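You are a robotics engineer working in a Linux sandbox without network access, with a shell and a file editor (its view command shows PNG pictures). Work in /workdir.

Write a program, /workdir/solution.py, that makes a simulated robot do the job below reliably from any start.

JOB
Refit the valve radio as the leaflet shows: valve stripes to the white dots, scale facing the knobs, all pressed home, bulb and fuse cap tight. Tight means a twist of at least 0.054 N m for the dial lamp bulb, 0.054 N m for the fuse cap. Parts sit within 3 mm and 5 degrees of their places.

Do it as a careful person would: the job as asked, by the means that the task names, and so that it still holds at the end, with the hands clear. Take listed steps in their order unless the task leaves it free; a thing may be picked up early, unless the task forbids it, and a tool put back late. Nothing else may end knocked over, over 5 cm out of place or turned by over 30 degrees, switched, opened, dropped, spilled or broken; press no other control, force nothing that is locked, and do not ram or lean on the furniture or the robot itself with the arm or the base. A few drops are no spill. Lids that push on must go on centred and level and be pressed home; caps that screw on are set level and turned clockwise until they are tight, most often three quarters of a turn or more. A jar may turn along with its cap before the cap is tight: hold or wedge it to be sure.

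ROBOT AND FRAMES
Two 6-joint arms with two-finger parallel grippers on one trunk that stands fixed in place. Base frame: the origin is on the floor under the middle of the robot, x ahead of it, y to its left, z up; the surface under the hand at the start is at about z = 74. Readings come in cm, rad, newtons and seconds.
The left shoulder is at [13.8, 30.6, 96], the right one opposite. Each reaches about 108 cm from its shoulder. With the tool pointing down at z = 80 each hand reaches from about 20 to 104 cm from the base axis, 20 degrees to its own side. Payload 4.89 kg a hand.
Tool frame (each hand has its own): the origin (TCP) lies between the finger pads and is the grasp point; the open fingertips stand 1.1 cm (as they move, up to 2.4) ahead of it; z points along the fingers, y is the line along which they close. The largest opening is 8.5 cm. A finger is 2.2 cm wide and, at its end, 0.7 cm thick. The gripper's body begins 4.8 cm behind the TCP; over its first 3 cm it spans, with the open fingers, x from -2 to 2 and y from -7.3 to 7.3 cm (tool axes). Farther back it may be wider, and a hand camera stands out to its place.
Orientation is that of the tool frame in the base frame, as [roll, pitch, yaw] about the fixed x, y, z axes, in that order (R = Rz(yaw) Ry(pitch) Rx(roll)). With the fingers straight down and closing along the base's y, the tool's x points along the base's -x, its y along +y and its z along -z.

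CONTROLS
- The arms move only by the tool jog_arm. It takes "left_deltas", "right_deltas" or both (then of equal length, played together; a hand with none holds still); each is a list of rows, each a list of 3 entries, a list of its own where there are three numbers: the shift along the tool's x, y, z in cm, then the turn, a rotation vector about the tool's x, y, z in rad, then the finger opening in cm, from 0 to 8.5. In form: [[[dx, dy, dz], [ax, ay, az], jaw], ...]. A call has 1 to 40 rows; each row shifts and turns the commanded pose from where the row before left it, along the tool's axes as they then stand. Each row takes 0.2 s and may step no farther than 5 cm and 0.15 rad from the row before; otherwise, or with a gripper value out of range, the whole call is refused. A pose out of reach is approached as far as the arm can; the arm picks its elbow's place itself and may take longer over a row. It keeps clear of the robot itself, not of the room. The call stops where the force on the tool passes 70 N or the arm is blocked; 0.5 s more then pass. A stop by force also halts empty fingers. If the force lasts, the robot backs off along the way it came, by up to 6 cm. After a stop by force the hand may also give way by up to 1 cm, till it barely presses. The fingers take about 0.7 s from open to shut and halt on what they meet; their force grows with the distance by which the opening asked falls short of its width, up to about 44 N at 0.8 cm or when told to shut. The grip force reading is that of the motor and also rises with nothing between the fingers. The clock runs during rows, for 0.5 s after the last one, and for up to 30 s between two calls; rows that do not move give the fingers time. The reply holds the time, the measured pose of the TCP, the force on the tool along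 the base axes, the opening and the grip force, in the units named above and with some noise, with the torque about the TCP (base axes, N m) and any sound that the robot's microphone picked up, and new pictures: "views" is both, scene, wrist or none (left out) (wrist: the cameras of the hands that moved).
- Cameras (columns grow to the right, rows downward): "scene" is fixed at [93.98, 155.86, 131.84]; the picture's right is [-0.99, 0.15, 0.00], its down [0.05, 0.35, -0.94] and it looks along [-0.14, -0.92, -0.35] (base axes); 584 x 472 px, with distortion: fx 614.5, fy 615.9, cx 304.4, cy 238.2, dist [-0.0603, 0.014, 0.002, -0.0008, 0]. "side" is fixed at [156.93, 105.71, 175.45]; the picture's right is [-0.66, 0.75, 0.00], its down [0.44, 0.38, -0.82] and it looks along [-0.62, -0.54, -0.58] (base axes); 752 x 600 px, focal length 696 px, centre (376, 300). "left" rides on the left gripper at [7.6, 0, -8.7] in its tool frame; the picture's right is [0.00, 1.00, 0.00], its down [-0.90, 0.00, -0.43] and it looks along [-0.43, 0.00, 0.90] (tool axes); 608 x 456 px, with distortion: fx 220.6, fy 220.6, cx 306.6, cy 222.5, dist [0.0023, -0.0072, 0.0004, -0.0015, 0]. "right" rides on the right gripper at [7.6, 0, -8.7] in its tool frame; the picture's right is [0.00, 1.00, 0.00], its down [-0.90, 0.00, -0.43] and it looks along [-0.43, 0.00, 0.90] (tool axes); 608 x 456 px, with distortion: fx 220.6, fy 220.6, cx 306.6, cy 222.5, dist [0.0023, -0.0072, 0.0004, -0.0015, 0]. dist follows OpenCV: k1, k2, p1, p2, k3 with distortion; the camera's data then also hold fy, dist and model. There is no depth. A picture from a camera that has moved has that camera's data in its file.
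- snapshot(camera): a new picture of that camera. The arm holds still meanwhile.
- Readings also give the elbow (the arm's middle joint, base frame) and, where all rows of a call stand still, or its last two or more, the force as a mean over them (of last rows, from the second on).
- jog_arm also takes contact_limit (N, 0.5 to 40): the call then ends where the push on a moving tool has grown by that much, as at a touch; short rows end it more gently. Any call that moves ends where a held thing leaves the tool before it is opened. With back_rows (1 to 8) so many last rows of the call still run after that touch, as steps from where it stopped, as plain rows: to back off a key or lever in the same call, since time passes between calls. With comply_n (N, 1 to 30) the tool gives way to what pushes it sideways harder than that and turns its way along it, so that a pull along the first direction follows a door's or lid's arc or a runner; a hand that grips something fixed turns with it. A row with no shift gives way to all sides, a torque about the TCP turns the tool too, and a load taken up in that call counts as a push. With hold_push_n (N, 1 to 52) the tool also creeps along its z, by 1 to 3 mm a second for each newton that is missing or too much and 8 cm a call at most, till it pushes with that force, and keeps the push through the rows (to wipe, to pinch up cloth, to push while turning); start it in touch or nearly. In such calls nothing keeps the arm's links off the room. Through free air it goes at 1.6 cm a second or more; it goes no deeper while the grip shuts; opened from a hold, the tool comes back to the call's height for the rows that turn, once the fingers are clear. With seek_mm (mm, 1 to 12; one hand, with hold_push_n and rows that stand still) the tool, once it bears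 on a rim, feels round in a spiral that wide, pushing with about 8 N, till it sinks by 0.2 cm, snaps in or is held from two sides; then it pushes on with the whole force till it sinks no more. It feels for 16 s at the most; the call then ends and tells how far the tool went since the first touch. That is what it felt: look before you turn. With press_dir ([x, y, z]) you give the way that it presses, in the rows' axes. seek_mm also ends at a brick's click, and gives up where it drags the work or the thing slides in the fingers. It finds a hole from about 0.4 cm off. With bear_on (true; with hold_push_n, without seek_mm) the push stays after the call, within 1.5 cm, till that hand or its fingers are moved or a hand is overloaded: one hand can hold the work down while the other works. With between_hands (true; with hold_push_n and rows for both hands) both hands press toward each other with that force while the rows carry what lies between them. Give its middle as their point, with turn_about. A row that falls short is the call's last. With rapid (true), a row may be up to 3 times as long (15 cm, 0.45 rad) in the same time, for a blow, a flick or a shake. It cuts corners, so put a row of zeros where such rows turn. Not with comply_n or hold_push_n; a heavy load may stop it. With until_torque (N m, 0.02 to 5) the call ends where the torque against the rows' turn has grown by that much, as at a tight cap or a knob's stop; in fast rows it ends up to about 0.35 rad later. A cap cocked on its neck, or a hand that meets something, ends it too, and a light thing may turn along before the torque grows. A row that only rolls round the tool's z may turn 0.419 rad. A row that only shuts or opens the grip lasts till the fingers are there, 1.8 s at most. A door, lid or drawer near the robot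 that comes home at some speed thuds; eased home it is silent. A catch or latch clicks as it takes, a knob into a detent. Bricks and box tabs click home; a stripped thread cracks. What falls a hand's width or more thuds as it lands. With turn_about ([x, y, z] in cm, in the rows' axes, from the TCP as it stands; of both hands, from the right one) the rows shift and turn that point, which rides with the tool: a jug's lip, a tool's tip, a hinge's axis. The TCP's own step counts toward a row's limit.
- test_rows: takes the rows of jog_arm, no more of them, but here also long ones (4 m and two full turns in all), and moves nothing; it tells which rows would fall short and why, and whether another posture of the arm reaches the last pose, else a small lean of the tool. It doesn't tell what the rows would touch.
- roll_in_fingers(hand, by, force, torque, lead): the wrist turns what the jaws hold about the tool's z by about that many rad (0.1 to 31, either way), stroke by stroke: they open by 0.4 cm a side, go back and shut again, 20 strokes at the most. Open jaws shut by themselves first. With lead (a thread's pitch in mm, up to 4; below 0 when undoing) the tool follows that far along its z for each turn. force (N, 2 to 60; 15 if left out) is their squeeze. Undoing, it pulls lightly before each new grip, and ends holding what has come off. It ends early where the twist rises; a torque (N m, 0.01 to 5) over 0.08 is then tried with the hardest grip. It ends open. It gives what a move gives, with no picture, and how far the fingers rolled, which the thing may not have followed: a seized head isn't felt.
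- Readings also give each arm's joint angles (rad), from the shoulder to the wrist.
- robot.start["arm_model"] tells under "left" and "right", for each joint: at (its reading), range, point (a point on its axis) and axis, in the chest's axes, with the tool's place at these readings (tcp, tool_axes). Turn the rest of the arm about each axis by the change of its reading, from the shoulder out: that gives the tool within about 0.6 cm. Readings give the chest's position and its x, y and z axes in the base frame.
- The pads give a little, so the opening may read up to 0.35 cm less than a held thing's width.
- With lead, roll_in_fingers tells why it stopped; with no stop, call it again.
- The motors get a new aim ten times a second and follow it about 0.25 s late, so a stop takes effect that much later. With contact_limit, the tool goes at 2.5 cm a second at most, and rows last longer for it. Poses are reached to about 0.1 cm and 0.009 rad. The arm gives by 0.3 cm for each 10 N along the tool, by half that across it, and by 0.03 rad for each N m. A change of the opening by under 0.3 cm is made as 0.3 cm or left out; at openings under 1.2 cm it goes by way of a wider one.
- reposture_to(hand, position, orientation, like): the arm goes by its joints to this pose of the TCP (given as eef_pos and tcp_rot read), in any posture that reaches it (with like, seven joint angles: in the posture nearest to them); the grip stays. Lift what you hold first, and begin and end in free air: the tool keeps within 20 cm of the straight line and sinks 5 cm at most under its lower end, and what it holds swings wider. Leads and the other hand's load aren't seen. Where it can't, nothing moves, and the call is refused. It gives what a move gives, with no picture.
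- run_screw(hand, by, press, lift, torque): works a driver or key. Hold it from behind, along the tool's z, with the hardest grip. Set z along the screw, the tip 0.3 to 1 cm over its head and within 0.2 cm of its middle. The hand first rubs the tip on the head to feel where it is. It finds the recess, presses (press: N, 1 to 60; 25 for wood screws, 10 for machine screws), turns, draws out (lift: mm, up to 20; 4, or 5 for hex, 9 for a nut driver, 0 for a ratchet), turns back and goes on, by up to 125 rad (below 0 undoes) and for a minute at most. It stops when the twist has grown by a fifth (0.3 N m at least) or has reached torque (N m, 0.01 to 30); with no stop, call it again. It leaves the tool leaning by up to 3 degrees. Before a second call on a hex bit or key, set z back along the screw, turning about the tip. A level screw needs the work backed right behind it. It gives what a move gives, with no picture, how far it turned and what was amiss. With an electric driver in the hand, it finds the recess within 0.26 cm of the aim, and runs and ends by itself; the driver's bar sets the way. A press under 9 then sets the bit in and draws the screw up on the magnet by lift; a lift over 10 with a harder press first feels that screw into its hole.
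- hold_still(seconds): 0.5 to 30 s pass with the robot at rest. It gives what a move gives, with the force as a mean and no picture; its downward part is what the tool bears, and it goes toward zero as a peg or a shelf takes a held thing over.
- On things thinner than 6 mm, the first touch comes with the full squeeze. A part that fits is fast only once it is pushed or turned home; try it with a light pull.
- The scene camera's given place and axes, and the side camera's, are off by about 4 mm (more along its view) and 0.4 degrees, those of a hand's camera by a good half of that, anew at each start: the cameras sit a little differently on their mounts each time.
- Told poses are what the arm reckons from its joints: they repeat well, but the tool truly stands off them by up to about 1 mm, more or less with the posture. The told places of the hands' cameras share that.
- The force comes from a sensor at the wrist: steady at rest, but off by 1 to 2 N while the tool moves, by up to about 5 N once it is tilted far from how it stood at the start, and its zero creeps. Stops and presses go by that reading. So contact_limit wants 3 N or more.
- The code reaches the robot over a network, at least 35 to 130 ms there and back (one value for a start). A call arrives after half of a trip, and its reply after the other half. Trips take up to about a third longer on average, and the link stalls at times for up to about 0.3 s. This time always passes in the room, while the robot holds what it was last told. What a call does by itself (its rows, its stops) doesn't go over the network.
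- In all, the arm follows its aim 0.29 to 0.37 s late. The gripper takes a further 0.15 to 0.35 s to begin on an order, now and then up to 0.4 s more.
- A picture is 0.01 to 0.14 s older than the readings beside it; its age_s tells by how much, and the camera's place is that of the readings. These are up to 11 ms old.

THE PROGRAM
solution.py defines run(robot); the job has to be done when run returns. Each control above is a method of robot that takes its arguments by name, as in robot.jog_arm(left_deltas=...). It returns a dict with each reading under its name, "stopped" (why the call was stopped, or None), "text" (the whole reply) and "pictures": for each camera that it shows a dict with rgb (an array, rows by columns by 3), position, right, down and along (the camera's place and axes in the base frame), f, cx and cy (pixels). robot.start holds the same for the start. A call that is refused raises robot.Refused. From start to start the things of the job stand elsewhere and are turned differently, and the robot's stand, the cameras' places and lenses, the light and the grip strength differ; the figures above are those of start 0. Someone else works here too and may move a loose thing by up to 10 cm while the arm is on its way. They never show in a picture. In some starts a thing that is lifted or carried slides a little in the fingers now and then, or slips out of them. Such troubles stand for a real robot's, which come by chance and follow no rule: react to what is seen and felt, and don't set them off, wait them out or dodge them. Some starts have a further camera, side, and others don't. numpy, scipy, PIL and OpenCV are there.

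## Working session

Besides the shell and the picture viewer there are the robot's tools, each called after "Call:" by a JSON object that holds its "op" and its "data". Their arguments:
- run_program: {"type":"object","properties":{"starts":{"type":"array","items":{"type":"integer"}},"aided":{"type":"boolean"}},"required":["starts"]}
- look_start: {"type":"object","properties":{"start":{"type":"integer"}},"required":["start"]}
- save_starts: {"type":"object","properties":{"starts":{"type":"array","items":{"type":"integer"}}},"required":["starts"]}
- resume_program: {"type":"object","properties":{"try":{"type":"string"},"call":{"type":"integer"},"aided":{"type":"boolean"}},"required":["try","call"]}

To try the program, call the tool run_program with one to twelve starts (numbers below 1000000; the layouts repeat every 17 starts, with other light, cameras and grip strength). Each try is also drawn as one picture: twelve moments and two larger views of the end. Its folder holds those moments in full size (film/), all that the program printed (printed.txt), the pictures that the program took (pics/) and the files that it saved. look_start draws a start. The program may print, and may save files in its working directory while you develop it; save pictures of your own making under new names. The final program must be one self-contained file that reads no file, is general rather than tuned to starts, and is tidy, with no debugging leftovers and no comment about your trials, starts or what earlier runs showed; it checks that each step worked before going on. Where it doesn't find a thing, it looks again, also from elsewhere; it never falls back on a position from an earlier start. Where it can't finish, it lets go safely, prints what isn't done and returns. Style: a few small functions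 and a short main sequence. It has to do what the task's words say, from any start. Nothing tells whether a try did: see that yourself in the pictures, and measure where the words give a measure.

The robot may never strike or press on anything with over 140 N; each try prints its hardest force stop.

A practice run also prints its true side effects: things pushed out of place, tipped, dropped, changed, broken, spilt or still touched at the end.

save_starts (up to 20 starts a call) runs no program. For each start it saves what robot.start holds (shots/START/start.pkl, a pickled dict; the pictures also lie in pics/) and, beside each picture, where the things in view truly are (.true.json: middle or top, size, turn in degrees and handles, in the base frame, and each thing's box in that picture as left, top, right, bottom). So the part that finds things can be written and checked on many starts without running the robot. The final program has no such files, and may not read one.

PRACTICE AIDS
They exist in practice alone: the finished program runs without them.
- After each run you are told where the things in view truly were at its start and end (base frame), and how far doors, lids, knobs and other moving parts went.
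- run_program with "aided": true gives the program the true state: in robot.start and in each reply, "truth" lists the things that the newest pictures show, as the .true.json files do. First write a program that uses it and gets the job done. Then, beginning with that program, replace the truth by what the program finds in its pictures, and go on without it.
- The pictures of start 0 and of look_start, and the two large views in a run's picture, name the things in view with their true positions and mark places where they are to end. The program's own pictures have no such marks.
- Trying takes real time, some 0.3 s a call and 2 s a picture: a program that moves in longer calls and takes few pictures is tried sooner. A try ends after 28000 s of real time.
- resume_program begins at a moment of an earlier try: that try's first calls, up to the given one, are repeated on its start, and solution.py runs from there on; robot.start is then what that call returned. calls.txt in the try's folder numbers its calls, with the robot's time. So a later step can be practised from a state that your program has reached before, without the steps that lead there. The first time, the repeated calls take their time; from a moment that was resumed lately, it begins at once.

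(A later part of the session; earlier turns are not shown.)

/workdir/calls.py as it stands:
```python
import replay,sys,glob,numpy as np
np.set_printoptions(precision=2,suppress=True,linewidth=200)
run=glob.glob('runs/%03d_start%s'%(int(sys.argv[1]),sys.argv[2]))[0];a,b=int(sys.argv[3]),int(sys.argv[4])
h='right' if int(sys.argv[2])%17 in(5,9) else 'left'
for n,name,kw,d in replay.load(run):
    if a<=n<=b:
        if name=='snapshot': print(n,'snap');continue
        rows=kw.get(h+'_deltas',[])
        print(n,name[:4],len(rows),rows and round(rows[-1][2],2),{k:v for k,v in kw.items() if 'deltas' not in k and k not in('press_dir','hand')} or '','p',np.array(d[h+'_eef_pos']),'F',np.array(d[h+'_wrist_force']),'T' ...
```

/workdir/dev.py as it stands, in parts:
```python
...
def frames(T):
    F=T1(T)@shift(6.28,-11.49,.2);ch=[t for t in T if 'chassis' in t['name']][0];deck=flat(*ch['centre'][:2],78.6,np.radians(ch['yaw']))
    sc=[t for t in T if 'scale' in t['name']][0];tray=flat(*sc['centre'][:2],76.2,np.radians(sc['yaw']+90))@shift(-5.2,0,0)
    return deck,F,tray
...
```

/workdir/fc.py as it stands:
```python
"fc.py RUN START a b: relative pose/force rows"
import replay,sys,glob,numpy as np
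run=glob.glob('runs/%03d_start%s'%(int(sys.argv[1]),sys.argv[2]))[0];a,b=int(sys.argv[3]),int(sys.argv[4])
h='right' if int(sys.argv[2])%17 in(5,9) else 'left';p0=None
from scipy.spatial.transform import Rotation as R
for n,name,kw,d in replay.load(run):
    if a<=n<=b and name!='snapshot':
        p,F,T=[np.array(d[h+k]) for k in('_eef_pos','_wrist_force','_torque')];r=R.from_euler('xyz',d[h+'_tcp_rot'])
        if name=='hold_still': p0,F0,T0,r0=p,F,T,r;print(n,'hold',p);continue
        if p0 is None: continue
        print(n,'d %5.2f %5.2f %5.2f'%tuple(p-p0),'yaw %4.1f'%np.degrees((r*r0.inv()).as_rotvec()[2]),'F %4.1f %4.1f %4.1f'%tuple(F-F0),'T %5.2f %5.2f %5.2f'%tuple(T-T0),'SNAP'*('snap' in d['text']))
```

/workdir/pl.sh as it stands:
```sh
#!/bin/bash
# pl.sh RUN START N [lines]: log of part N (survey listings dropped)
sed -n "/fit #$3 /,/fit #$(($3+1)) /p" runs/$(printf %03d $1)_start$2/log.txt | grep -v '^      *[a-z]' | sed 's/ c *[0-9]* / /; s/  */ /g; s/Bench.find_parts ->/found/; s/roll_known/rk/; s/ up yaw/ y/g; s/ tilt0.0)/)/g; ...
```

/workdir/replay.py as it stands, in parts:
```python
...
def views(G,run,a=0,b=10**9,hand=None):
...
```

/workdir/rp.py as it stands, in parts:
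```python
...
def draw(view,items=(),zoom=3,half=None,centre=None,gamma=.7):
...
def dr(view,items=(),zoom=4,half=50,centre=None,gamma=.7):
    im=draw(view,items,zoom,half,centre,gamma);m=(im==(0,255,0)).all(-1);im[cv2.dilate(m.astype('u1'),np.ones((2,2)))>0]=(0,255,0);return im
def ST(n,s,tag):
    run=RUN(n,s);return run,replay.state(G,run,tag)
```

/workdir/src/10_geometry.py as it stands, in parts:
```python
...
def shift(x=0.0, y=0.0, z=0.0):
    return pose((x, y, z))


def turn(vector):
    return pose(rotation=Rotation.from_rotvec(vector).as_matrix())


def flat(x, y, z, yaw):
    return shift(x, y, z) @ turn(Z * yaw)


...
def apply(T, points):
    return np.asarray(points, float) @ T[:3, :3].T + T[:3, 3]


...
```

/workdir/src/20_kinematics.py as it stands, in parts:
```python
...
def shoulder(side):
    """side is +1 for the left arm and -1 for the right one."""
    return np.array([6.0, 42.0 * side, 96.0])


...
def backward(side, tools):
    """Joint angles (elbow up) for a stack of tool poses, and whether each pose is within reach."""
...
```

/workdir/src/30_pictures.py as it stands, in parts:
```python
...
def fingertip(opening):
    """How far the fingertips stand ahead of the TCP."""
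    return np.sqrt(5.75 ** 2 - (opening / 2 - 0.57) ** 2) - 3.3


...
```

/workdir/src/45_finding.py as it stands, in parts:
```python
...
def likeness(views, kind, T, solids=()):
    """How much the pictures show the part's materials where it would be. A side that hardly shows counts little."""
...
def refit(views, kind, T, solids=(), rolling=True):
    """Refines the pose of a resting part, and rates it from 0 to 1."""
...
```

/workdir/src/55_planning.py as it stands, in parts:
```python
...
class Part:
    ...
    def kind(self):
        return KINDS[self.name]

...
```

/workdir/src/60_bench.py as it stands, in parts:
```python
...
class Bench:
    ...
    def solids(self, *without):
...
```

View /workdir/v/a.png

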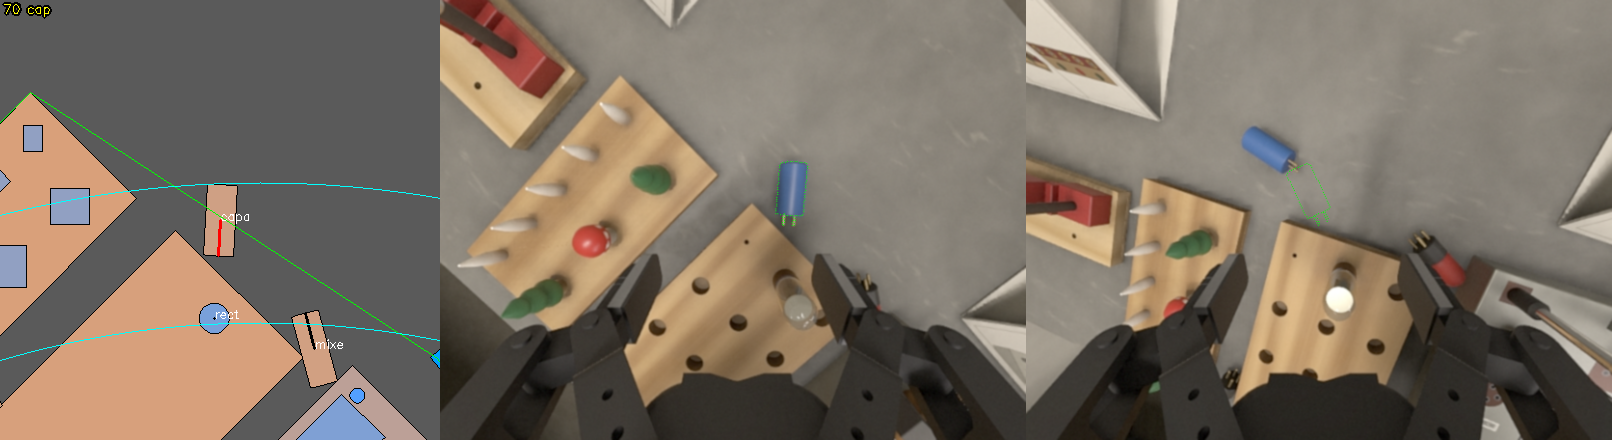

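```bash
cd /workdir; cat src/20_kinematics.py src/50_solids.py; cat > t.py <<'EOF'
from top import *
for tilt in (0,30,45,55,62,68,72,76,80):
    for z in (75.5,77.1):
        rs=np.arange(85,115,.25)
        T=np.array([flat(13.8+r,30.6,z,0)@turn(Y*-np.radians(tilt))@turn(X*np.pi)@shift(0,0,-fingertip(0)) for r in rs])
        ok=backward(1,T)[1]
        print(tilt,z,rs[ok].max() if ok.any() else None,end=' | ')
    print()
EOF
python t.py 2>&1 | tail
```

```text
# ---------------------------------------------------------------- arm kinematics

UPPER_ARM, FOREARM, SIDE_STEP, WRIST, HAND = 42.5, 39.2, 13.4, 10.0, 24.2
ROLL_LIMIT = 3.0


def shoulder(side):
    """side is +1 for the left arm and -1 for the right one."""
    return np.array([6.0, 42.0 * side, 96.0])


def dot(a, b):
    return (a * b).sum(-1)


def arm_plane(azimuth):
    zero = np.zeros_like(azimuth)
    return np.stack([np.cos(azimuth), np.sin(azimuth), zero], -1), np.stack([-np.sin(azimuth), np.cos(azimuth), zero], -1)


def forward(side, joints):
    """Tool poses for rows of six joint angles, and the points elbow, forearm end, first and second wrist."""
    pan, lift, bend, pitch, swing, roll = np.asarray(joints).T[:, :, None]
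    out, across = arm_plane(-side * pan[:, 0])
    elbow = shoulder(side) + UPPER_ARM * (np.sin(lift) * out + np.cos(lift) * Z)
    end = elbow + FOREARM * (np.sin(lift + bend) * out + np.cos(lift + bend) * Z)
    lean = pitch - lift - bend
    link = np.cos(lean) * out + np.sin(lean) * Z
    z = (np.sin(lean) * out - np.cos(lean) * Z) * np.sin(swing) - side * across * np.cos(swing)
    x = -link * np.cos(roll) + side * np.cross(z, link) * np.sin(roll)
    first = end - side * SIDE_STEP * across
    second = first + WRIST * link
    tools = np.tile(np.eye(4), (len(z), 1, 1))
    tools[:, :3] = np.stack([x, np.cross(z, x), z, second + HAND * z], -1)
    return tools, (elbow, end, first, second)


def backward(side, tools):
    """Joint angles (elbow up) for a stack of tool poses, and whether each pose is within reach."""
    x, z = tools[:, :3, 0], tools[:, :3, 2]
    wrist = tools[:, :3, 3] - HAND * z - shoulder(side)
    radius = np.maximum(np.hypot(wrist[:, 0], wrist[:, 1]), SIDE_STEP)
    azimuth = np.arctan2(wrist[:, 1], wrist[:, 0]) + side * np.arcsin(SIDE_STEP / radius)
    out, across = arm_plane(azimuth)
    swing = np.arccos(np.clip(-side * dot(z, across), -1, 1))
    lean = np.arctan2(dot(z, out), -z[:, 2])
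    link = np.cos(lean)[:, None] * out + np.sin(lean)[:, None] * Z
    u, v = dot(wrist - WRIST * link, out), (wrist - WRIST * link)[:, 2]
    cosine = (u * u + v * v - UPPER_ARM ** 2 - FOREARM ** 2) / (2 * UPPER_ARM * FOREARM)
    bend = np.arccos(np.clip(cosine, -1, 1))
    lift = np.arctan2(u, v) - np.arctan2(FOREARM * np.sin(bend), UPPER_ARM + FOREARM * np.cos(bend))
    roll = np.arctan2(side * dot(np.cross(link, x), z), -dot(link, x))
    joints = np.stack([-side * azimuth, lift, bend, lean + lift + bend, swing, roll], -1)
    unfolded = (bend < 2.7) & (joints[:, 3] < 3.95) & (radius > 25)
    return joints, unfolded & (bend > 0.1) & (abs(roll) < ROLL_LIMIT) & (np.sin(swing) > 0.25)


# ---------------------------------------------------------------- what the hand must keep clear of

HOVER = 6.0


def block(T, x, y, z, rounding=0.0):
    """A box with these spans in the frame T, its upright edges rounded."""
    spans = np.array([x, y, z], float)
    return T @ shift(*spans.mean(1)), np.ptp(spans, axis=1) / 2, rounding


def post(T, x, y, radius, top):
    return block(T, (x - radius, x + radius), (y - radius, y + radius), (0, top), radius)


def slab(T, width, depth):
    """A flat thing that rests on the table and has its top's middle at T."""
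    return block(T, (-width / 2, width / 2), (-depth / 2, depth / 2), (TABLE_Z - 2 - T[2, 3], 0))


def body(kind, T):
    x, y = np.maximum(kind.half, 1.42) if len(kind.bands) > 1 else kind.half
    return block(T, (-x, x), (-y, y), (0, kind.height), 0 if kind.square else x)


def deck_solids(deck):
    return ([slab(deck, 35, 22.5), block(deck, (-16.2, -10.1), (1.9, 8.5), (0, 5.1)), post(deck, *FUSE_HOLDER, 1.0, 2.0),
             post(deck, *LAMP_HOLDER, 0.7, 2.1)] + [post(deck, *shaft, 0.7, 1.4) for shaft in SHAFTS]
            + [post(deck, VALVE_X[name], VALVE_Y, 1.75, 1.0) for name in ("mixer", "amplifier")]
            + [block(deck, (x - 0.55, x + 0.55), (9.25, 10.75), (0, 4.4)) for x in (-6.8, 12.8)])


def distances(solids, points, reach=8.0):
    """The signed distance from each point to the nearest solid; right only up to reach."""
    cloud = np.ascontiguousarray(points.reshape(-1, 3).T, np.float32)
    nearest = np.minimum(cloud[2] - TABLE_Z, reach)
    low, high = cloud.min(1, initial=1e3) - reach, cloud.max(1, initial=-1e3) + reach
    for T, half, rounding in solids:
        extent = abs(T[:3, :3]) @ half
        if (T[:3, 3] + extent > low).all() and (T[:3, 3] - extent < high).all():
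            local = inverse(T).astype(np.float32)
            x, y, z = abs(local[:3, :3] @ cloud + local[:3, 3:]) - np.float32(half - (rounding, rounding, 0))[:, None]
            side = np.sqrt(x.clip(0) ** 2 + y.clip(0) ** 2) + np.maximum(x, y).clip(None, 0) - np.float32(rounding)
            nearest = np.minimum(nearest, np.sqrt(side.clip(0) ** 2 + z.clip(0) ** 2) + np.maximum(side, z).clip(None, 0))
    return nearest.reshape(points.shape[:-1])


def finger_balls(opening):
    """Rows of x, y, z and radius in the tool frame that cover the two fingers' ends."""
    y, tip = opening / 2, fingertip(opening)
    points = np.r_[corners((-1.1, 1.1), (y, y + 0.72), tip - np.array([0, 0.5, 1.1, 1.9, 2.8, 3.7])),
                   corners((0,), (y, y + 0.72), (tip,)), corners((-0.8, 0.8), (y + 1.38,), tip - np.array([0.6, 1.2, 2.0, 3.0]))]
    return np.c_[np.r_[points, points * [1, -1, 1]], np.full(2 * len(points), 0.06)]


def hand_balls(opening):
    """The same for the rest of the gripper, with a margin."""
    y, tip = opening / 2, fingertip(opening)
    links = [(x, *place, 1.05) for x, start, end in ((1.05, (y + 0.75, tip - 4.5), (1.4, -8.4)), (0.5, (y + 2.55, tip - 5.1), (6.1, -7.4)))
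             for place in np.linspace(start, end, 4)]
    half = np.array(links + [(0.5, 2.0, -7.6, 1.7), (0.5, 0, -7.6, 1.7), (0, 4.0, -9.5, 2.2)])
    return np.concatenate([half * (a, b, 1, 1) for a in (1, -1) for b in (1, -1)]
                          + [[(8.4, 0, -10.2, 2.8), (5, 0, -11.3, 2.3), (-3.6, 0, -10.2, 2.6), (0, 0, -11.8, 4.3), (0, 0, -15.5, 4.6),
                              (0, 0, -19.5, 5.2)]])


def gripper_balls(opening):
    return np.r_[finger_balls(opening), hand_balls(opening)]


def part_balls(kind, T):
    """Balls that cover a part at T."""
    radius = min(kind.half) * (1.4 if kind.square else 1.1) + 0.2
    along = lambda low, high: np.linspace(low, high, int((high - low) / 1.5) + 2)
    across = along(-kind.half[0], kind.half[0]) if kind.half[0] > radius else (0,)
    centres = corners(across, (0,), along(min(radius, kind.height / 2), max(kind.height - radius, kind.height / 2)))
    return np.c_[apply(T, centres), np.full(len(centres), radius)]


def clearance(solids, tools, balls):
    """For a stack of tool poses, how far the balls stay from the solids."""
    centres = balls[:, :3] @ tools[:, :3, :3].transpose(0, 2, 1) + tools[:, None, :3, 3]
    return (distances(solids, centres) - balls[:, 3]).min(1)


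def arm_clearance(solids, side, tools):
    """The same for wrist and forearm, whose room counts less; below zero also where a pose is out of reach."""
    joints, reachable = backward(side, tools)
    elbow, end, first, second = forward(side, joints)[1]
    links = ((elbow, end, (0.5, 0.75, 0.88)), (end, first, (-0.2, 0.2, 0.6, 1.0)), (first, second, (-0.15, 0.5, 1.1)),
             (second, tools[:, :3, 3], (-0.1,)))
    centres = np.stack([A + (B - A) * k for A, B, shares in links for k in shares], 1)
    return np.where(reachable, 0.4 * (distances(solids, centres).min(1) - 4.6), -1.0)


def way_out(tools):
    """The steepest way up along which the pads slide off what is between them."""
    return unit(Z - tools[..., :3, 1] * tools[..., 2, 1, None])


def backed_off(tools, distance):
    moved = tools.copy()
    moved[..., :3, 3] += way_out(tools) * distance
    return moved


def corner_clearance(solids, tools, opening):
    """How far the solids' sharp top corners, which may fit between the balls, stay from the fingers."""
    points = np.concatenate([apply(T, patch(0, 0, 2 * x, 2 * y) + z * Z) for T, (x, y, z), rounding in solids if not rounding])
    local = (points - tools[:, None, :3, 3]) @ tools[:, :3, :3]
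    local[..., 1] = abs(local[..., 1])
    inner = shift(0, opening / 2, 400 + fingertip(opening))
    finger = [block(inner, (-1.1, 1.1), (0, 0.72), (-3.7, 0)), block(inner, (-0.8, 0.8), (0, 1.38), (-3.7, -0.6))]
    return distances(finger, local + 400 * Z).min(1) - 0.1


def approach_clearance(solids, side, tools, opening):
    """The least clearance on the way down to each pose."""
    if not len(tools):
        return np.zeros(0)
    least = np.minimum(arm_clearance(solids, side, tools), arm_clearance(solids, side, backed_off(tools, HOVER)))
    for distance in (0, 0.8, 2.0, 4.0, HOVER):
        clear = least > -0.2
        if not clear.any():
            break
        moved = backed_off(tools[clear], distance)
        least[clear] = np.minimum(least[clear], clearance(solids, moved, gripper_balls(opening)))
        if distance < 1:
            least[clear] = np.minimum(least[clear], corner_clearance(solids, moved, opening))
    return least


0 75.5 None | 0 77.1 None | 
30 75.5 None | 30 77.1 None | 
45 75.5 None | 45 77.1 None | 
55 75.5 None | 55 77.1 None | 
62 75.5 None | 62 77.1 None | 
68 75.5 None | 68 77.1 None | 
72 75.5 None | 72 77.1 None | 
76 75.5 None | 76 77.1 None | 
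80 75.5 None | 80 77.1 None | 
```

```bash
cd /workdir; cat > t.py <<'EOF'
from top import *
for tilt in (0,30,45,55,62,68,72,76,80):
    for z in (75.5,77.1):
        rs=np.arange(85,120,.25)
        best=0
        for yaw in np.radians(range(-40,41,5)):
          for cam in (0,np.pi):
            T=np.array([flat(6+r,42,z,yaw)@turn(Y*-np.radians(tilt))@turn(X*np.pi)@shift(0,0,-fingertip(0))@turn(Z*cam) for r in rs])
            ok=backward(1,T)[1]
            if ok.any() and rs[ok].max()>best: best=rs[ok].max();by=(np.degrees(yaw),cam)
        print(tilt,z,best,by,end=' | ')
    print()
run,b=ST(32,70,'n261');p=b.parts[4];print(p.middle-shoulder(1),np.linalg.norm((p.middle-shoulder(1))[:2]),np.linalg.norm((p.T[:3,3]-shoulder(1))[:2]))
EOF
python t.py 2>&1 | tail
```

```text
0 75.5 92.25 (np.float64(-40.0), 0) | 0 77.1 92.0 (np.float64(-40.0), 0) | 
30 75.5 104.5 (np.float64(-5.0), 0) | 30 77.1 104.5 (np.float64(-5.0), 0) | 
45 75.5 108.0 (np.float64(-5.0), 0) | 45 77.1 108.0 (np.float64(-10.0), 0) | 
55 75.5 109.0 (np.float64(-5.0), 0) | 55 77.1 109.25 (np.float64(-5.0), 0) | 
62 75.5 109.0 (np.float64(-5.0), 3.141592653589793) | 62 77.1 109.25 (np.float64(-10.0), 0) | 
68 75.5 108.5 (np.float64(-5.0), 3.141592653589793) | 68 77.1 109.0 (np.float64(-5.0), 3.141592653589793) | 
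72 75.5 108.0 (np.float64(-5.0), 3.141592653589793) | 72 77.1 108.5 (np.float64(-5.0), 3.141592653589793) | 
76 75.5 107.25 (np.float64(-5.0), 3.141592653589793) | 76 77.1 107.75 (np.float64(-5.0), 3.141592653589793) | 
80 75.5 106.5 (np.float64(0.0), 3.141592653589793) | 80 77.1 107.0 (np.float64(0.0), 3.141592653589793) | 
[108.87   5.55 -20.47] 109.01624270660307 105.88342199453811
```

```bash
cd /workdir; W=170 ./pl.sh 32 73 15 50; W=170 ./pl.sh 32 79 5 50
```

```text
1293 2444s fit #15 fuse cap
1297 2450s found fuse cap (44.31 -16.32 76.20 y179) r1.00 
1297 2450s inspect -> (44.31 -16.32 76.20 y179) rk True 
1297 2450s next_move -> 1547 options; tilt0 z2.9 x0.0 w2.22 sl0.7 c-0.2 goal(85.77 -28.46 80.50 y-179) seat=True
1299 2456s close_in -> True (44.46 -16.26 76.20 y179) 
1308 2470s pick -> True open 2.12
1309 2473s heard: thud
1309 2473s !! travel the arm was stopped on its way (stopped in row 9 (right hand): the held thing left the tool; the commanded pose is now the measured one)
1315 2482s found fuse cap None r1.00 
1315 2482s survey 
1343 2518s found fuse cap (67.05 -23.84 75.11 ax84 el0) r0.33 
1343 2518s survey -> ({'deck': '(71.86 -36.79 78.60 y-180)', 'rack': '(101.61 -30.93 76.40 y179)', 'tray': '(40.80 -27.24 76.20 y179)', 'leaflet': '(72.10 -54.40 74.00 y-
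1347 2532s found fuse cap None r0.33 
1347 2532s survey 
1375 2574s found fuse cap (11.65 -60.32 75.11 ax2 el0) r0.35 
1375 2574s survey -> ({'deck': '(71.86 -36.79 78.60 y-180)', 'rack': '(101.61 -30.93 76.40 y179)', 'tray': '(40.80 -27.24 76.20 y179)', 'leaflet': '(72.10 -54.40 74.00 y-
1381 2594s found fuse cap None r0.35 
1381 2594s survey 
1383 2600s !! survey the camera can't get there
1385 2602s survey 
1387 2603s !! survey the camera can't get there
1387 2603s survey 
1389 2605s !! survey the camera can't get there
1391 2607s GAVE UP fuse cap 
1391 2607s fit #16 knob
 380 633s fit #5 bulb
 384 641s found bulb (70.96 -5.15 74.62 ax-48 el0) r1.00 
 384 641s inspect -> (70.96 -5.15 74.62 ax-48 el0) rk True 
 384 641s next_move -> 46 options; tilt90 z1.4 x2.2 w1.24 sl0.7 c5.8 goal(48.10 26.54 74.65 ax12 el0) seat=False
 386 646s close_in -> True (70.98 -5.20 74.62 ax-48 el0) 
 397 662s pick -> True open 1.32
 398 666s set_in ('(48.10 26.54 74.65 ax12 el0)', [0.0, 0.6, 2.2, 2.2])
 410 680s ease_down -> height -0.04 lever [-2.17 -0.43] at [49.54 26.88 76.81]
 410 680s ease_down -> height -0.04 lever [-2.17 -0.43] at [49.54 26.88 76.81]
 416 690s found bulb (51.53 27.87 74.65 ax-165 el0) r0.51 
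 416 690s inspect -> (51.53 27.87 74.65 ax-165 el0) rk True 
 416 690s next_move -> 54 options; tilt60 z2.4 x2.1 w1.24 sl0.7 c2.6 goal(82.81 14.36 80.60 y-163) seat=True
 418 694s close_in -> True (51.43 27.78 74.65 ax-167 el0) 
 423 704s pick -> True open 1.29
 425 710s measure_load -> dh [0. 0. 0.] [ 0. -0. -0.] deck [-0.16 -0.07 0. ] 
 425 710s set_in ('(82.69 14.48 80.60 y-163)', [0.8, 0.8, 2.5, 2.5])
 441 728s ease_down -> height -0.24 lever [ 0.65 -2.58] at [82.06 12.32 82.78]
 441 728s ease_down -> height -0.24 lever [ 0.65 -2.58] at [82.06 12.32 82.78]
 443 732s screw_tight 
 445 740s !! screw_tight it does not stand on its holder
 451 748s found bulb None r1.00 
 451 748s survey 
 479 784s found bulb None r1.00 
 479 784s survey -> ({'deck': '(70.34 24.25 78.60 y-58)', 'rack': '(93.59 51.24 76.40 y-135)', 'tray': '(49.80 7.51 76.20 y-132)', 'leaflet': '(94.88 17.13 74.00 y-135)',
 479 784s survey 
 507 834s found bulb None r1.00 
 507 834s survey -> ({'deck': '(70.34 24.25 78.60 y-58)', 'rack': '(93.59 51.24 76.40 y-135)', 'tray': '(49.80 7.51 76.20 y-132)', 'leaflet': '(94.88 17.13 74.00 y-135)',
 507 834s survey 
 535 878s found bulb None r1.00 
 535 878s survey -> ({'deck': '(70.34 24.25 78.60 y-58)', 'rack': '(93.59 51.24 76.40 y-135)', 'tray': '(49.80 7.51 76.20 y-132)', 'leaflet': '(94.88 17.13 74.00 y-135)',
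 537 887s survey 
 565 928s found bulb None r1.00 
 565 928s survey -> ({'deck': '(70.34 24.25 78.60 y-58)', 'rack': '(93.59 51.24 76.40 y-135)', 'tray': '(49.80 7.51 76.20 y-132)', 'leaflet': '(94.88 17.13 74.00 y-135)',
 565 928s survey 
 593 973s found bulb None r1.00 
 593 973s survey -> ({'deck': '(70.34 24.25 78.60 y-58)', 'rack': '(93.59 51.24 76.40 y-135)', 'tray': '(49.80 7.51 76.20 y-132)', 'leaflet': '(94.88 17.13 74.00 y-135)',
 593 973s survey 
 621 1018s found bulb None r1.00 
 621 1018s survey -> ({'deck': '(70.34 24.25 78.60 y-58)', 'rack': '(93.59 51.24 76.40 y-135)', 'tray': '(49.80 7.51 76.20 y-132)', 'leaflet': '(94.88 17.13 74.00 y-135)'
 621 1018s survey 
 649 1062s found bulb None r1.00 
 649 1062s survey -> ({'deck': '(70.34 24.25 78.60 y-58)', 'rack': '(93.59 51.24 76.40 y-135)', 'tray': '(49.80 7.51 76.20 y-132)', 'leaflet': '(94.88 17.13 74.00 y-135)'
 651 1070s survey 
 679 1108s found bulb None r1.00 
 679 1108s survey -> ({'deck': '(70.34 24.25 78.60 y-58)', 'rack': '(93.59 51.24 76.40 y-135)', 'tray': '(49.80 7.51 76.20 y-132)', 'leaflet': '(94.88 17.13 74.00 y-135)'
 679 1108s survey 
 707 1155s found bulb None r1.00 
 707 1155s survey -> ({'deck': '(70.34 24.25 78.60 y-58)', 'rack': '(93.59 51.24 76.40 y-135)', 'tray': '(49.80 7.51 76.20 y-132)', 'leaflet': '(94.88 17.13 74.00 y-135)'
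 707 1155s survey 
 735 1201s found bulb None r1.00 
```

```bash
cd /workdir; W=170 ./pl.sh 32 82 1 60
```

```text
 98 177s fit #1 scale
 102 186s found scale (39.68 7.77 76.20 y135) r1.00 err[0.08 0.07 0. ] tyaw135.0 ttilt0
 102 186s inspect -> (39.68 7.77 76.20 y135) rk True err[0.08 0.07 0. ] tyaw135.0 ttilt0
 102 186s next_move -> 68 options; tilt0 z8.8 x0.0 w0.40 sl0.7 c-0.1 goal(78.32 19.35 78.60 y-135) seat=True
 104 191s close_in -> True (39.65 7.75 76.20 y135) err[0.05 0.05 0. ] tyaw135.0 ttilt0
 114 206s pick -> True open 0.39
 116 210s measure_load -> dh [ 0. -0. 0.] [ 0. -0. -0.] deck [ 0.03 -0.01 0. ] err[0.1 0.1 0.38] tyaw-135.0 ttilt0
 116 210s set_in ('(78.29 19.33 78.60 y-135)', [4.3, 4.8, 2.2, 27.0])
 191 302s ease_down -> height 2.39 lever [30. 25.] at [78.47 19.53 89.83]
 261 387s ease_down -> height 2.39 lever [30. 24.] at [78.48 19.55 89.83]
 263 390s press_home 
 339 484s ease_down -> height 2.55 lever [ 0.77 -0.77] at [78.31 19.35 93.57]
 340 484s !! press_home it does not sit home
 346 494s found scale (78.16 19.35 78.60 y-136) r0.60 err[ 0.06 0.25 -2.2 ] tyaw-135.0 ttilt14
 346 494s inspect -> (78.16 19.35 78.60 y-136) rk True err[ 0.06 0.25 -2.2 ] tyaw-135.0 ttilt14
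 346 494s next_move -> 84 options; tilt0 z8.8 x0.0 w0.40 sl0.7 c-0.1 goal(78.31 19.34 78.60 y-135) seat=True
 348 500s !! close_in it is no longer where it was
 354 509s found scale (78.09 19.35 78.60 y-136) r0.54 err[-0.01 0.25 -2.2 ] tyaw-135.0 ttilt14
 354 509s inspect -> (78.09 19.35 78.60 y-136) rk True err[-0.01 0.25 -2.2 ] tyaw-135.0 ttilt14
 354 509s next_move -> 84 options; tilt0 z8.8 x0.0 w0.40 sl0.7 c-0.1 goal(78.32 19.31 78.60 y-135) seat=True
 356 514s !! close_in it is no longer where it was
 358 517s survey 
 386 554s found scale (78.12 19.36 78.60 y-136) r0.45 err[ 0.02 0.26 -2.2 ] tyaw-135.0 ttilt14
 386 554s survey -> ({'deck': '(73.39 28.51 78.60 y-135)', 'rack': '(90.16 54.80 76.40 y-135)', 'tray': '(43.29 11.40 76.20 y-135)', 'leaflet': '(83.18 12.49 74.00 y-137)
 390 565s found scale (78.00 19.47 78.60 y-137) r0.52 err[-0.1 0.37 -2.2 ] tyaw-135.0 ttilt14
 390 565s inspect -> (78.00 19.47 78.60 y-137) rk True err[-0.1 0.37 -2.2 ] tyaw-135.0 ttilt14
 390 565s next_move -> 84 options; tilt0 z8.8 x0.0 w0.40 sl0.7 c-0.1 goal(78.30 19.34 78.60 y-135) seat=True
 392 572s !! close_in it is no longer where it was
 394 574s GAVE UP scale 
 394 574s fit #2 coil can
```

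```bash
cd /workdir; python fc.py 32 82 116 150 | cut -c1-110; python fc.py 32 82 116 345 | awk 'NR%12==0' | cut -c1-110; cat > t.py <<'EOF'
from top import *
run,b=ST(32,82,'m114')
p=b.load
V=replay.views(G,run,114,356,b.hand)
print(V.keys())
ims=[draw(v,[],1) for k,v in list(V.items())[:3]]
cv2.imwrite('v/a.png',np.hstack(ims))
EOF
python t.py 2>&1 | tail
```

```text
121 hold [78.27 19.35 92.28]
122 d  0.03  0.02 -0.02 yaw  0.0 F  0.2  0.4  0.6 T -0.04 -0.04  0.00 
123 d  0.07  0.00 -0.07 yaw  0.0 F  0.2  1.5  1.0 T  0.01 -0.02 -0.06 
124 d  0.11  0.06 -0.22 yaw  0.0 F  0.8  1.2  0.7 T  0.01  0.00 -0.03 
125 d  0.07  0.07 -0.31 yaw  0.1 F  1.4  1.0  0.8 T  0.02 -0.02  0.00 
126 d  0.10  0.15 -0.42 yaw  0.1 F  0.8  0.5  0.3 T  0.01 -0.02  0.01 
127 d  0.17  0.13 -0.49 yaw  0.1 F  1.1  1.7  0.9 T  0.04  0.01 -0.06 
128 d  0.16  0.17 -0.57 yaw  0.1 F  1.4  1.4  1.0 T -0.02  0.00 -0.01 
129 d  0.18  0.21 -0.66 yaw  0.0 F  0.2  0.9  0.3 T -0.05 -0.04 -0.02 
130 d  0.19  0.24 -0.74 yaw  0.1 F  1.1  1.2  0.6 T -0.04 -0.05  0.02 
131 d  0.22  0.24 -0.86 yaw  0.1 F  1.2  1.2  0.6 T  0.03 -0.04  0.00 
132 d  0.21  0.25 -0.93 yaw  0.1 F  1.3  0.7  0.8 T  0.03  0.00  0.01 
133 d  0.26  0.27 -1.04 yaw  0.1 F  1.3  1.1  0.8 T  0.02  0.00 -0.01 
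134 d  0.26  0.27 -2.42 yaw  0.1 F  1.0  0.6 -1.9 T  0.13 -0.17  0.00 
135 d  0.25  0.22 -2.43 yaw -0.1 F  0.2  0.4 -2.6 T  0.28 -0.24 -0.02 
136 d  0.19  0.22 -2.42 yaw -0.1 F  0.6  0.3 -2.6 T  0.17 -0.17  0.00 
137 d  0.20  0.23 -2.45 yaw -0.1 F -0.1  0.0 -3.3 T  0.40 -0.37 -0.02 
138 d  0.23  0.18 -2.45 yaw -0.1 F -0.1 -0.2 -2.7 T  0.29 -0.28  0.00 
139 d  0.23  0.18 -2.45 yaw -0.1 F -0.1 -0.1 -2.8 T  0.27 -0.27 -0.01 
140 d  0.23  0.18 -2.45 yaw -0.1 F  0.1 -0.2 -3.0 T  0.30 -0.27  0.00 
141 d  0.23  0.18 -2.45 yaw -0.1 F  0.0 -0.1 -3.0 T  0.28 -0.27 -0.01 
142 d  0.23  0.18 -2.45 yaw -0.1 F -0.1  0.2 -3.1 T  0.28 -0.31  0.01 
143 d  0.23  0.18 -2.45 yaw -0.1 F  0.1  0.0 -3.3 T  0.28 -0.31  0.00 
144 d  0.23  0.18 -2.45 yaw -0.1 F  0.1  0.2 -3.2 T  0.24 -0.26 -0.01 
145 d  0.23  0.18 -2.45 yaw -0.1 F -0.1 -0.2 -3.0 T  0.30 -0.29 -0.01 
146 d  0.23  0.18 -2.45 yaw -0.1 F  0.0  0.3 -3.0 T  0.23 -0.29  0.00 
147 d  0.23  0.18 -2.45 yaw -0.1 F -0.1 -0.1 -3.0 T  0.26 -0.24 -0.01 
148 d  0.23  0.18 -2.45 yaw -0.1 F -0.1 -0.1 -3.0 T  0.28 -0.28 -0.01 
149 d  0.23  0.18 -2.45 yaw -0.1 F  0.1  0.1 -3.4 T  0.29 -0.32 -0.01 
150 d  0.23  0.18 -2.45 yaw -0.1 F  0.0 -0.2 -3.0 T  0.29 -0.22 -0.01 
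132 d  0.21  0.25 -0.93 yaw  0.1 F  1.3  0.7  0.8 T  0.03  0.00  0.01 
144 d  0.23  0.18 -2.45 yaw -0.1 F  0.1  0.2 -3.2 T  0.24 -0.26 -0.01 
156 d  0.23  0.18 -2.45 yaw -0.1 F  0.3  0.0 -3.1 T  0.26 -0.23 -0.02 
168 d  0.22  0.18 -2.45 yaw -0.1 F -0.1 -0.1 -2.8 T  0.26 -0.28 -0.01 
180 d  0.21  0.18 -2.45 yaw -0.1 F  0.1  0.1 -2.9 T  0.20 -0.22 -0.01 
192 d  0.20  0.18 -2.45 yaw -0.1 F -0.2  0.3 -3.3 T  0.24 -0.27  0.00 
204 d  0.19  0.18 -2.45 yaw -0.1 F  0.0  0.0 -3.1 T  0.25 -0.27 -0.03 
216 d  0.19  0.19 -2.45 yaw -0.1 F -0.4  0.2 -3.1 T  0.22 -0.27 -0.01 
228 d  0.18  0.18 -2.45 yaw -0.1 F -0.2 -0.1 -3.5 T  0.32 -0.30 -0.02 
240 d  0.17  0.18 -2.45 yaw -0.1 F -0.4 -0.2 -2.6 T  0.22 -0.24 -0.03 
252 d  0.21  0.19 -2.45 yaw -0.1 F -0.8  0.3 -3.5 T  0.22 -0.36 -0.02 
264 d  0.17  0.21  3.53 yaw -0.1 F -0.3 -0.1 -4.0 T  0.27 -0.26 -0.03 
276 d  0.04 -0.03 -0.35 yaw  0.0 F  0.2  0.2  1.4 T  0.00 -0.01  0.01 
288 d  0.05 -0.01 -0.36 yaw  0.0 F  0.0  0.2  1.3 T  0.00 -0.02  0.01 
300 d  0.05  0.00 -0.36 yaw  0.0 F  0.2  0.5  0.8 T -0.03 -0.02  0.03 
312 d  0.03  0.00 -0.36 yaw  0.0 F  0.1  0.0  0.8 T  0.05 -0.04  0.03 
324 d  0.02  0.05 -0.35 yaw  0.0 F  0.5  0.7  0.4 T -0.04  0.03  0.01 
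336 d  0.04  0.03 -0.35 yaw  0.0 F -0.1  0.2  0.5 T  0.01 -0.06  0.00 
Traceback (most recent call last):
  File "/workdir/replay.py", line 36, in state
    R=G['_Rec'](Replay(run));G['_R']=R;return G['_restore'](R,f'{run}/state_{tag}.pkl')
                                              ~~~~~~~~~~~~~^^^^^^^^^^^^^^^^^^^^^^^^^^^^
  File "/workdir/dbg.py", line 72, in _restore
    d=pickle.load(open(f,'rb'));hand=Hand.__new__(Hand);hand.__dict__.update(d['hand']);hand.robot=robot
                  ~~~~^^^^^^^^
FileNotFoundError: [Errno 2] No such file or directory: 'runs/032_start82/state_m114.pkl'
```

View /workdir/v/a.png

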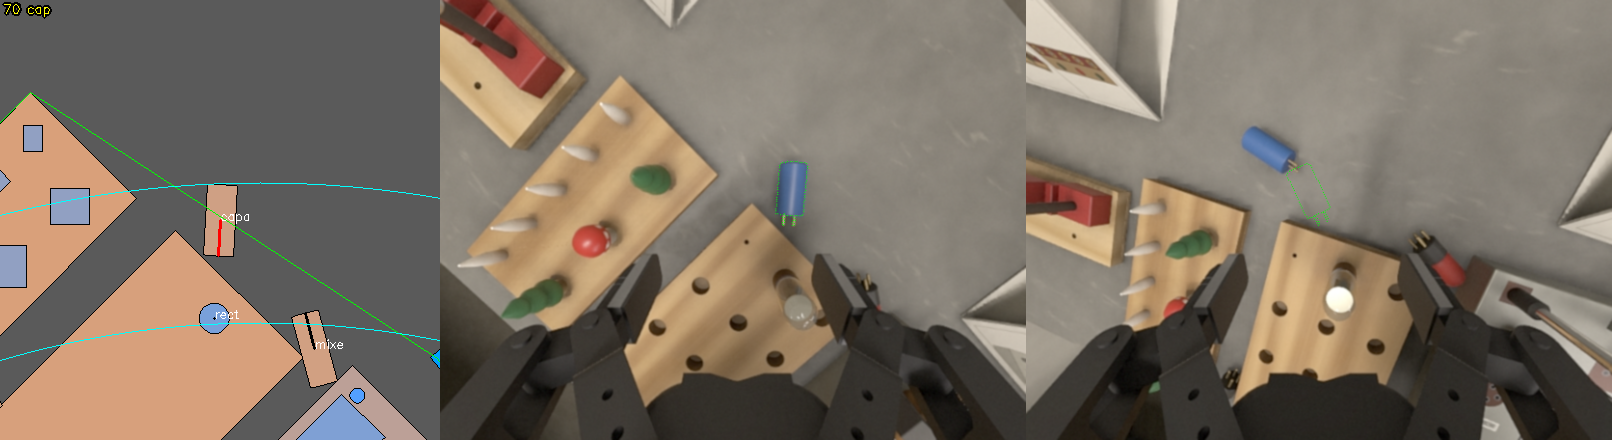

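```bash
cd /workdir; python calls.py 32 82 108 140 | cut -c1-200;python calls.py 32 82 260 278 | cut -c1-200; ls runs/032_start82 | grep 'state_m1'; cat > t.py <<'EOF'
from top import *
run,b=ST(32,82,'m115')
p=b.load
V=replay.views(G,run,114,356,b.hand)
print(V.keys())
ims=[draw(v,[],1) for k,v in list(V.items())[:3]]
cv2.imwrite('v/a.png',np.hstack(ims))
EOF
python t.py 2>&1 | tail -3
```

```text
108 jog_ 2 1.8  p [39.63  7.74 90.01] F [ 0.1 -0.1  0.2] T [0.0, 0.01, 0.0] o 1.83 0.0 
109 jog_ 13 1.8 {'contact_limit': 6} p [39.64  7.73 85.02] F [-0.1 -0.2  0.8] T [0.02, -0.03, 0.0] o 1.83 0.1 
110 jog_ 2 1.8  p [39.64  7.73 85.03] F [-0.1 -0.3  0.9] T [0.03, -0.03, 0.0] o 1.83 0.1 
111 jog_ 2 1.8  p [39.62  7.72 85.04] F [0.  0.  0.4] T [-0.03, -0.02, 0.01] o 1.83 0.0 
112 jog_ 1 0.0  p [39.66  7.78 85.03] F [-1.2 -1.3  0.9] T [-0.06, 0.1, 0.02] o 0.39 32.3 
113 jog_ 6 0.0 {'contact_limit': 10} p [39.61  7.74 86.64] F [-0.1 -0.2 -1. ] T [-0.01, 0.03, 0.02] o 0.39 32.6 
114 jog_ 3 0.0  p [39.63  7.78 91.04] F [ 0.   0.  -1.2] T [0.0, 0.0, -0.02] o 0.39 31.7 
115 jog_ 15 0.0  p [78.39 19.28 93.92] F [-0.5 -0.3 -1. ] T [0.03, -0.1, -0.01] o 0.39 32.0 
116 snap
117 jog_ 8 0.0 {'contact_limit': 5} p [78.26 19.33 92.31] F [0.2 0.2 0.2] T [-0.06, 0.03, -0.01] o 0.39 32.5 
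118 jog_ 2 0.0  p [78.28 19.33 92.26] F [0.4 0.  1.8] T [-0.21, 0.04, 0.05] o 0.39 32.8 
119 jog_ 2 0.0  p [78.25 19.3  92.3 ] F [ 0.2 -0.6  1.5] T [-0.23, 0.21, 0.03] o 0.39 32.6 
120 jog_ 2 0.0  p [78.29 19.34 92.27] F [-0.1 -0.1  2.9] T [-0.29, 0.2, 0.0] o 0.39 32.0 
121 hold 0 [] {'seconds': 0.5} p [78.27 19.35 92.28] F [0.1 0.1 3.6] T [-0.28, 0.24, 0.01] o 0.39 32.4 
122 jog_ 2 0.0  p [78.3  19.37 92.26] F [0.3 0.5 4.2] T [-0.32, 0.2, 0.01] o 0.39 32.5 
123 jog_ 2 0.0  p [78.34 19.35 92.21] F [0.3 1.6 4.6] T [-0.27, 0.22, -0.05] o 0.39 32.1 
124 jog_ 2 0.0  p [78.38 19.41 92.06] F [0.9 1.3 4.3] T [-0.27, 0.24, -0.02] o 0.39 32.0 
125 jog_ 2 0.0  p [78.34 19.42 91.97] F [1.5 1.1 4.4] T [-0.26, 0.22, 0.01] o 0.39 32.6 
126 jog_ 2 0.0  p [78.37 19.5  91.86] F [0.9 0.6 3.9] T [-0.27, 0.22, 0.02] o 0.39 31.8 
127 jog_ 2 0.0  p [78.44 19.48 91.79] F [1.2 1.8 4.5] T [-0.24, 0.25, -0.05] o 0.39 32.4 
128 jog_ 2 0.0  p [78.43 19.52 91.71] F [1.5 1.5 4.6] T [-0.3, 0.24, 0.0] o 0.39 32.4 
129 jog_ 2 0.0  p [78.45 19.56 91.62] F [0.3 1.  3.9] T [-0.33, 0.2, -0.01] o 0.39 32.2 
130 jog_ 2 0.0  p [78.46 19.59 91.54] F [1.2 1.3 4.2] T [-0.32, 0.19, 0.03] o 0.39 32.6 
131 jog_ 2 0.0  p [78.49 19.59 91.42] F [1.3 1.3 4.2] T [-0.25, 0.2, 0.01] o 0.39 32.6 
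132 jog_ 2 0.0  p [78.48 19.6  91.35] F [1.4 0.8 4.4] T [-0.25, 0.24, 0.02] o 0.39 32.2 
133 jog_ 2 0.0  p [78.53 19.62 91.24] F [1.4 1.2 4.4] T [-0.26, 0.24, 0.0] o 0.39 32.2 
134 jog_ 19 0.0 {'contact_limit': 4} p [78.53 19.62 89.86] F [1.1 0.7 1.7] T [-0.15, 0.07, 0.01] o 0.39 32.0 stopped in row 10 (left hand): the force on the tool changed
135 jog_ 12 0.0 {'contact_limit': 4} p [78.52 19.57 89.85] F [0.3 0.5 1. ] T [0.0, 0.0, -0.01] o 0.39 31.9 stopped in row 3 (left hand): the force on the tool changed 
136 jog_ 12 0.0 {'contact_limit': 4} p [78.46 19.57 89.86] F [0.7 0.4 1. ] T [-0.11, 0.07, 0.01] o 0.39 32.0 stopped in row 3 (left hand): the force on the tool changed 
137 jog_ 12 0.0 {'contact_limit': 4} p [78.47 19.58 89.83] F [0.  0.1 0.3] T [0.12, -0.13, -0.01] o 0.39 32.2 stopped in row 3 (left hand): the force on the tool changed 
138 jog_ 12 0.0 {'contact_limit': 4} p [78.5  19.53 89.83] F [ 0.  -0.1  0.9] T [0.01, -0.04, 0.01] o 0.39 31.8 stopped in row 3 (left hand): the force on the tool changed 
139 jog_ 12 0.0 {'contact_limit': 4} p [78.5  19.53 89.83] F [0.  0.  0.8] T [-0.01, -0.03, 0.0] o 0.39 31.8 stopped in row 3 (left hand): the force on the tool changed 
140 jog_ 12 0.0 {'contact_limit': 4} p [78.5  19.53 89.83] F [ 0.2 -0.1  0.6] T [0.02, -0.03, 0.01] o 0.39 32.7 stopped in row 3 (left hand): the force on the tool changed 
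260 jog_ 12 0.0 {'contact_limit': 4} p [78.48 19.55 89.83] F [-0.1  0.2  0.1] T [-0.04, -0.06, -0.01] o 0.39 32.2 stopped in row 3 (left hand): the force on the tool changed 
261 jog_ 12 0.0 {'contact_limit': 4} p [78.48 19.55 89.83] F [-0.4  0.5  0.3] T [-0.07, -0.08, -0.01] o 0.39 32.3 stopped in row 3 (left hand): the force on the tool changed 
262 jog_ 1 1.19  p [78.48 19.55 89.83] F [-0.5  0.3 -0.3] T [-0.06, -0.07, -0.02] o 1.21 0.2 
263 jog_ 4 1.19  p [78.45 19.56 95.82] F [-0.3  0.2 -0.3] T [-0.04, -0.04, -0.04] o 1.21 0.1 
264 jog_ 1 1.19  p [78.44 19.56 95.81] F [-0.2  0.  -0.4] T [-0.01, -0.02, -0.02] o 1.21 0.1 
265 jog_ 1 0.0  p [78.44 19.56 95.81] F [ 0.   0.1 -0.6] T [-0.01, 0.0, -0.01] o 0.0 28.9 
266 jog_ 3 0.0  p [78.29 19.29 93.59] F [-0.6 -0.1  2.3] T [-0.04, -0.04, -0.01] o 0.0 25.8 
267 jog_ 7 0.0 {'contact_limit': 5} p [78.3  19.29 93.58] F [-0.1  0.6  1.8] T [-0.06, -0.05, 0.0] o 0.0 25.2 stopped in row 4 (left hand): the force on the tool changed 
268 jog_ 1 0.0  p [78.29 19.3  93.92] F [-0.2  0.2 -0.2] T [-0.05, -0.03, -0.01] o 0.0 28.6 
269 hold 0 [] {'seconds': 0.5} p [78.29 19.3  93.92] F [-0.1  0.2 -0.1] T [-0.04, -0.02, -0.02] o 0.0 29.2 
270 jog_ 14 0.0 {'contact_limit': 4} p [78.3  19.28 93.57] F [0.1 0.4 0.9] T [-0.03, -0.03, -0.01] o 0.0 25.9 stopped in row 5 (left hand): the force on the tool changed 
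271 jog_ 13 0.0 {'contact_limit': 4} p [78.31 19.27 93.57] F [0.1 0.8 0.8] T [-0.07, -0.04, -0.01] o 0.0 25.8 stopped in row 3 (left hand): the force on the tool changed 
272 jog_ 13 0.0 {'contact_limit': 4} p [78.28 19.33 93.57] F [-0.1  0.7  0.7] T [-0.08, -0.08, -0.01] o 0.0 26.0 stopped in row 3 (left hand): the force on the tool changed 
273 jog_ 13 0.0 {'contact_limit': 4} p [78.29 19.31 93.57] F [0.  0.6 0.9] T [-0.07, -0.03, -0.01] o 0.0 25.6 stopped in row 3 (left hand): the force on the tool changed 
274 jog_ 13 0.0 {'contact_limit': 4} p [78.3  19.3  93.57] F [-0.2  0.5  0.8] T [-0.06, -0.06, 0.0] o 0.0 25.7 stopped in row 3 (left hand): the force on the tool changed 
275 jog_ 13 0.0 {'contact_limit': 4} p [78.31 19.28 93.57] F [-0.3  0.4  0.6] T [-0.04, -0.09, -0.01] o 0.0 26.0 stopped in row 3 (left hand): the force on the tool changed 
276 jog_ 13 0.0 {'contact_limit': 4} p [78.33 19.27 93.57] F [0.1 0.4 1.3] T [-0.04, -0.03, -0.01] o 0.0 26.4 stopped in row 3 (left hand): the force on the tool changed 
277 jog_ 13 0.0 {'contact_limit': 4} p [78.3  19.33 93.57] F [0.1 0.5 0.8] T [-0.05, -0.03, 0.0] o 0.0 26.4 stopped in row 3 (left hand): the force on the tool changed 
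278 jog_ 13 0.0 {'contact_limit': 4} p [78.31 19.31 93.56] F [0.1 0.6 1. ] T [-0.06, -0.03, -0.01] o 0.0 26.0 stopped in row 3 (left hand): the force on the tool changed 
state_m1014.pkl
state_m1075.pkl
state_m1125.pkl
state_m115.pkl
state_m1155.pkl
state_m1194.pkl
state_m1232.pkl
state_m1361.pkl
state_m1416.pkl
state_m1498.pkl
state_m1542.pkl
state_m1580.pkl
dict_keys([116, 344, 346, 348, 352, 354, 356])
```

View /workdir/v/a.png

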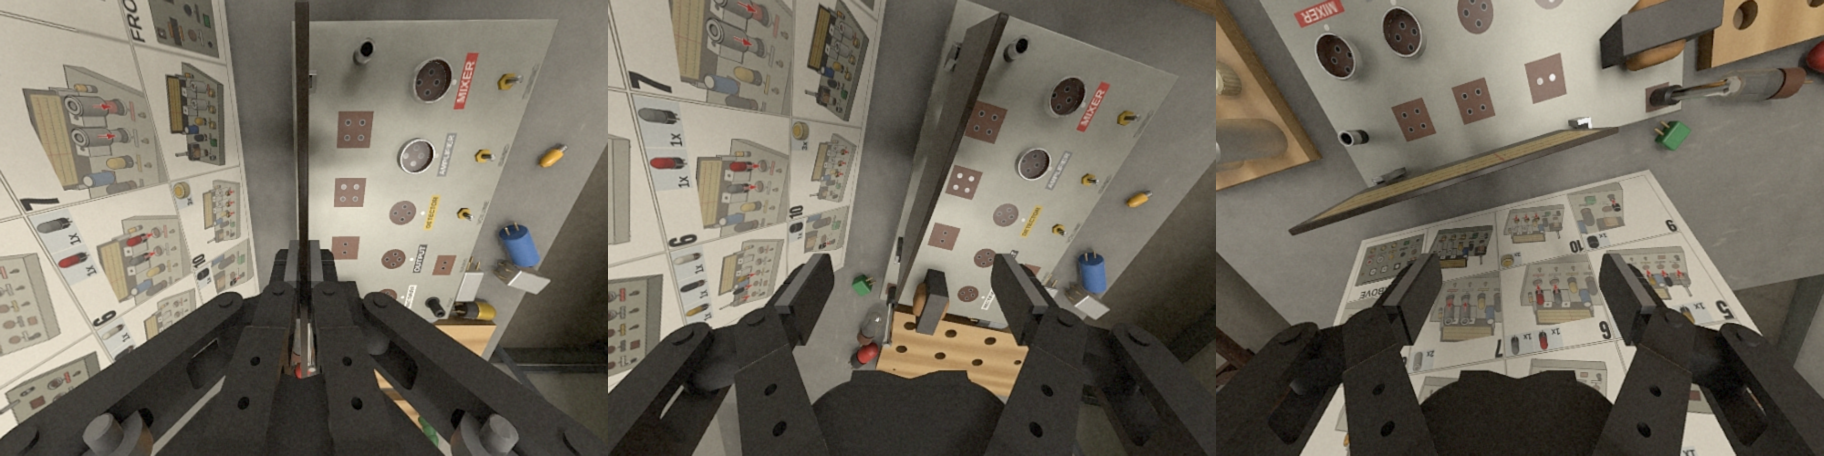

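```bash
cd /workdir; cat > t.py <<'EOF'
from top import *
run,b=ST(32,79,'i412')
p=b.parts[5];T0=p.T.copy()
run,b2=ST(32,79,'n416');T1=b2.parts[5].T
V=replay.views(G,run,413,452,b.hand)
print(V.keys())
vs=list(V.values())
ims=[dr(v,[(p.kind.pieces,T1)] if k else [],6,30,p.middle) for v in vs[:3] for k in (0,1)]
row2=[dr(v,[],2,90,apply(b.frames['deck'],(15,5.2,3))) for v in vs[3:]]
while len(row2)<6: row2.append(row2[0]*0)
cv2.imwrite('v/a.png',np.vstack([np.hstack(ims),np.hstack(row2[:6])]))
for T in (T0,T1):
    T2,r=refit(vs[:2],p.kind,T,b.solids(p));print(P(T),P(T2),r,likeness(vs[:2],p.kind,T2))
EOF
python t.py 2>&1 | tail -3
```

```text
dict_keys([414, 416, 418, 425, 445, 449, 451])
(48.10 26.54 74.65 ax12 el0) (48.17 26.36 74.65 ax30 el0) 0.4681348283899604 0.884254675847703
(51.53 27.87 74.65 ax-165 el0) (51.53 27.81 74.65 ax-167 el0) 0.5314280949263424 0.9230066911878577
```

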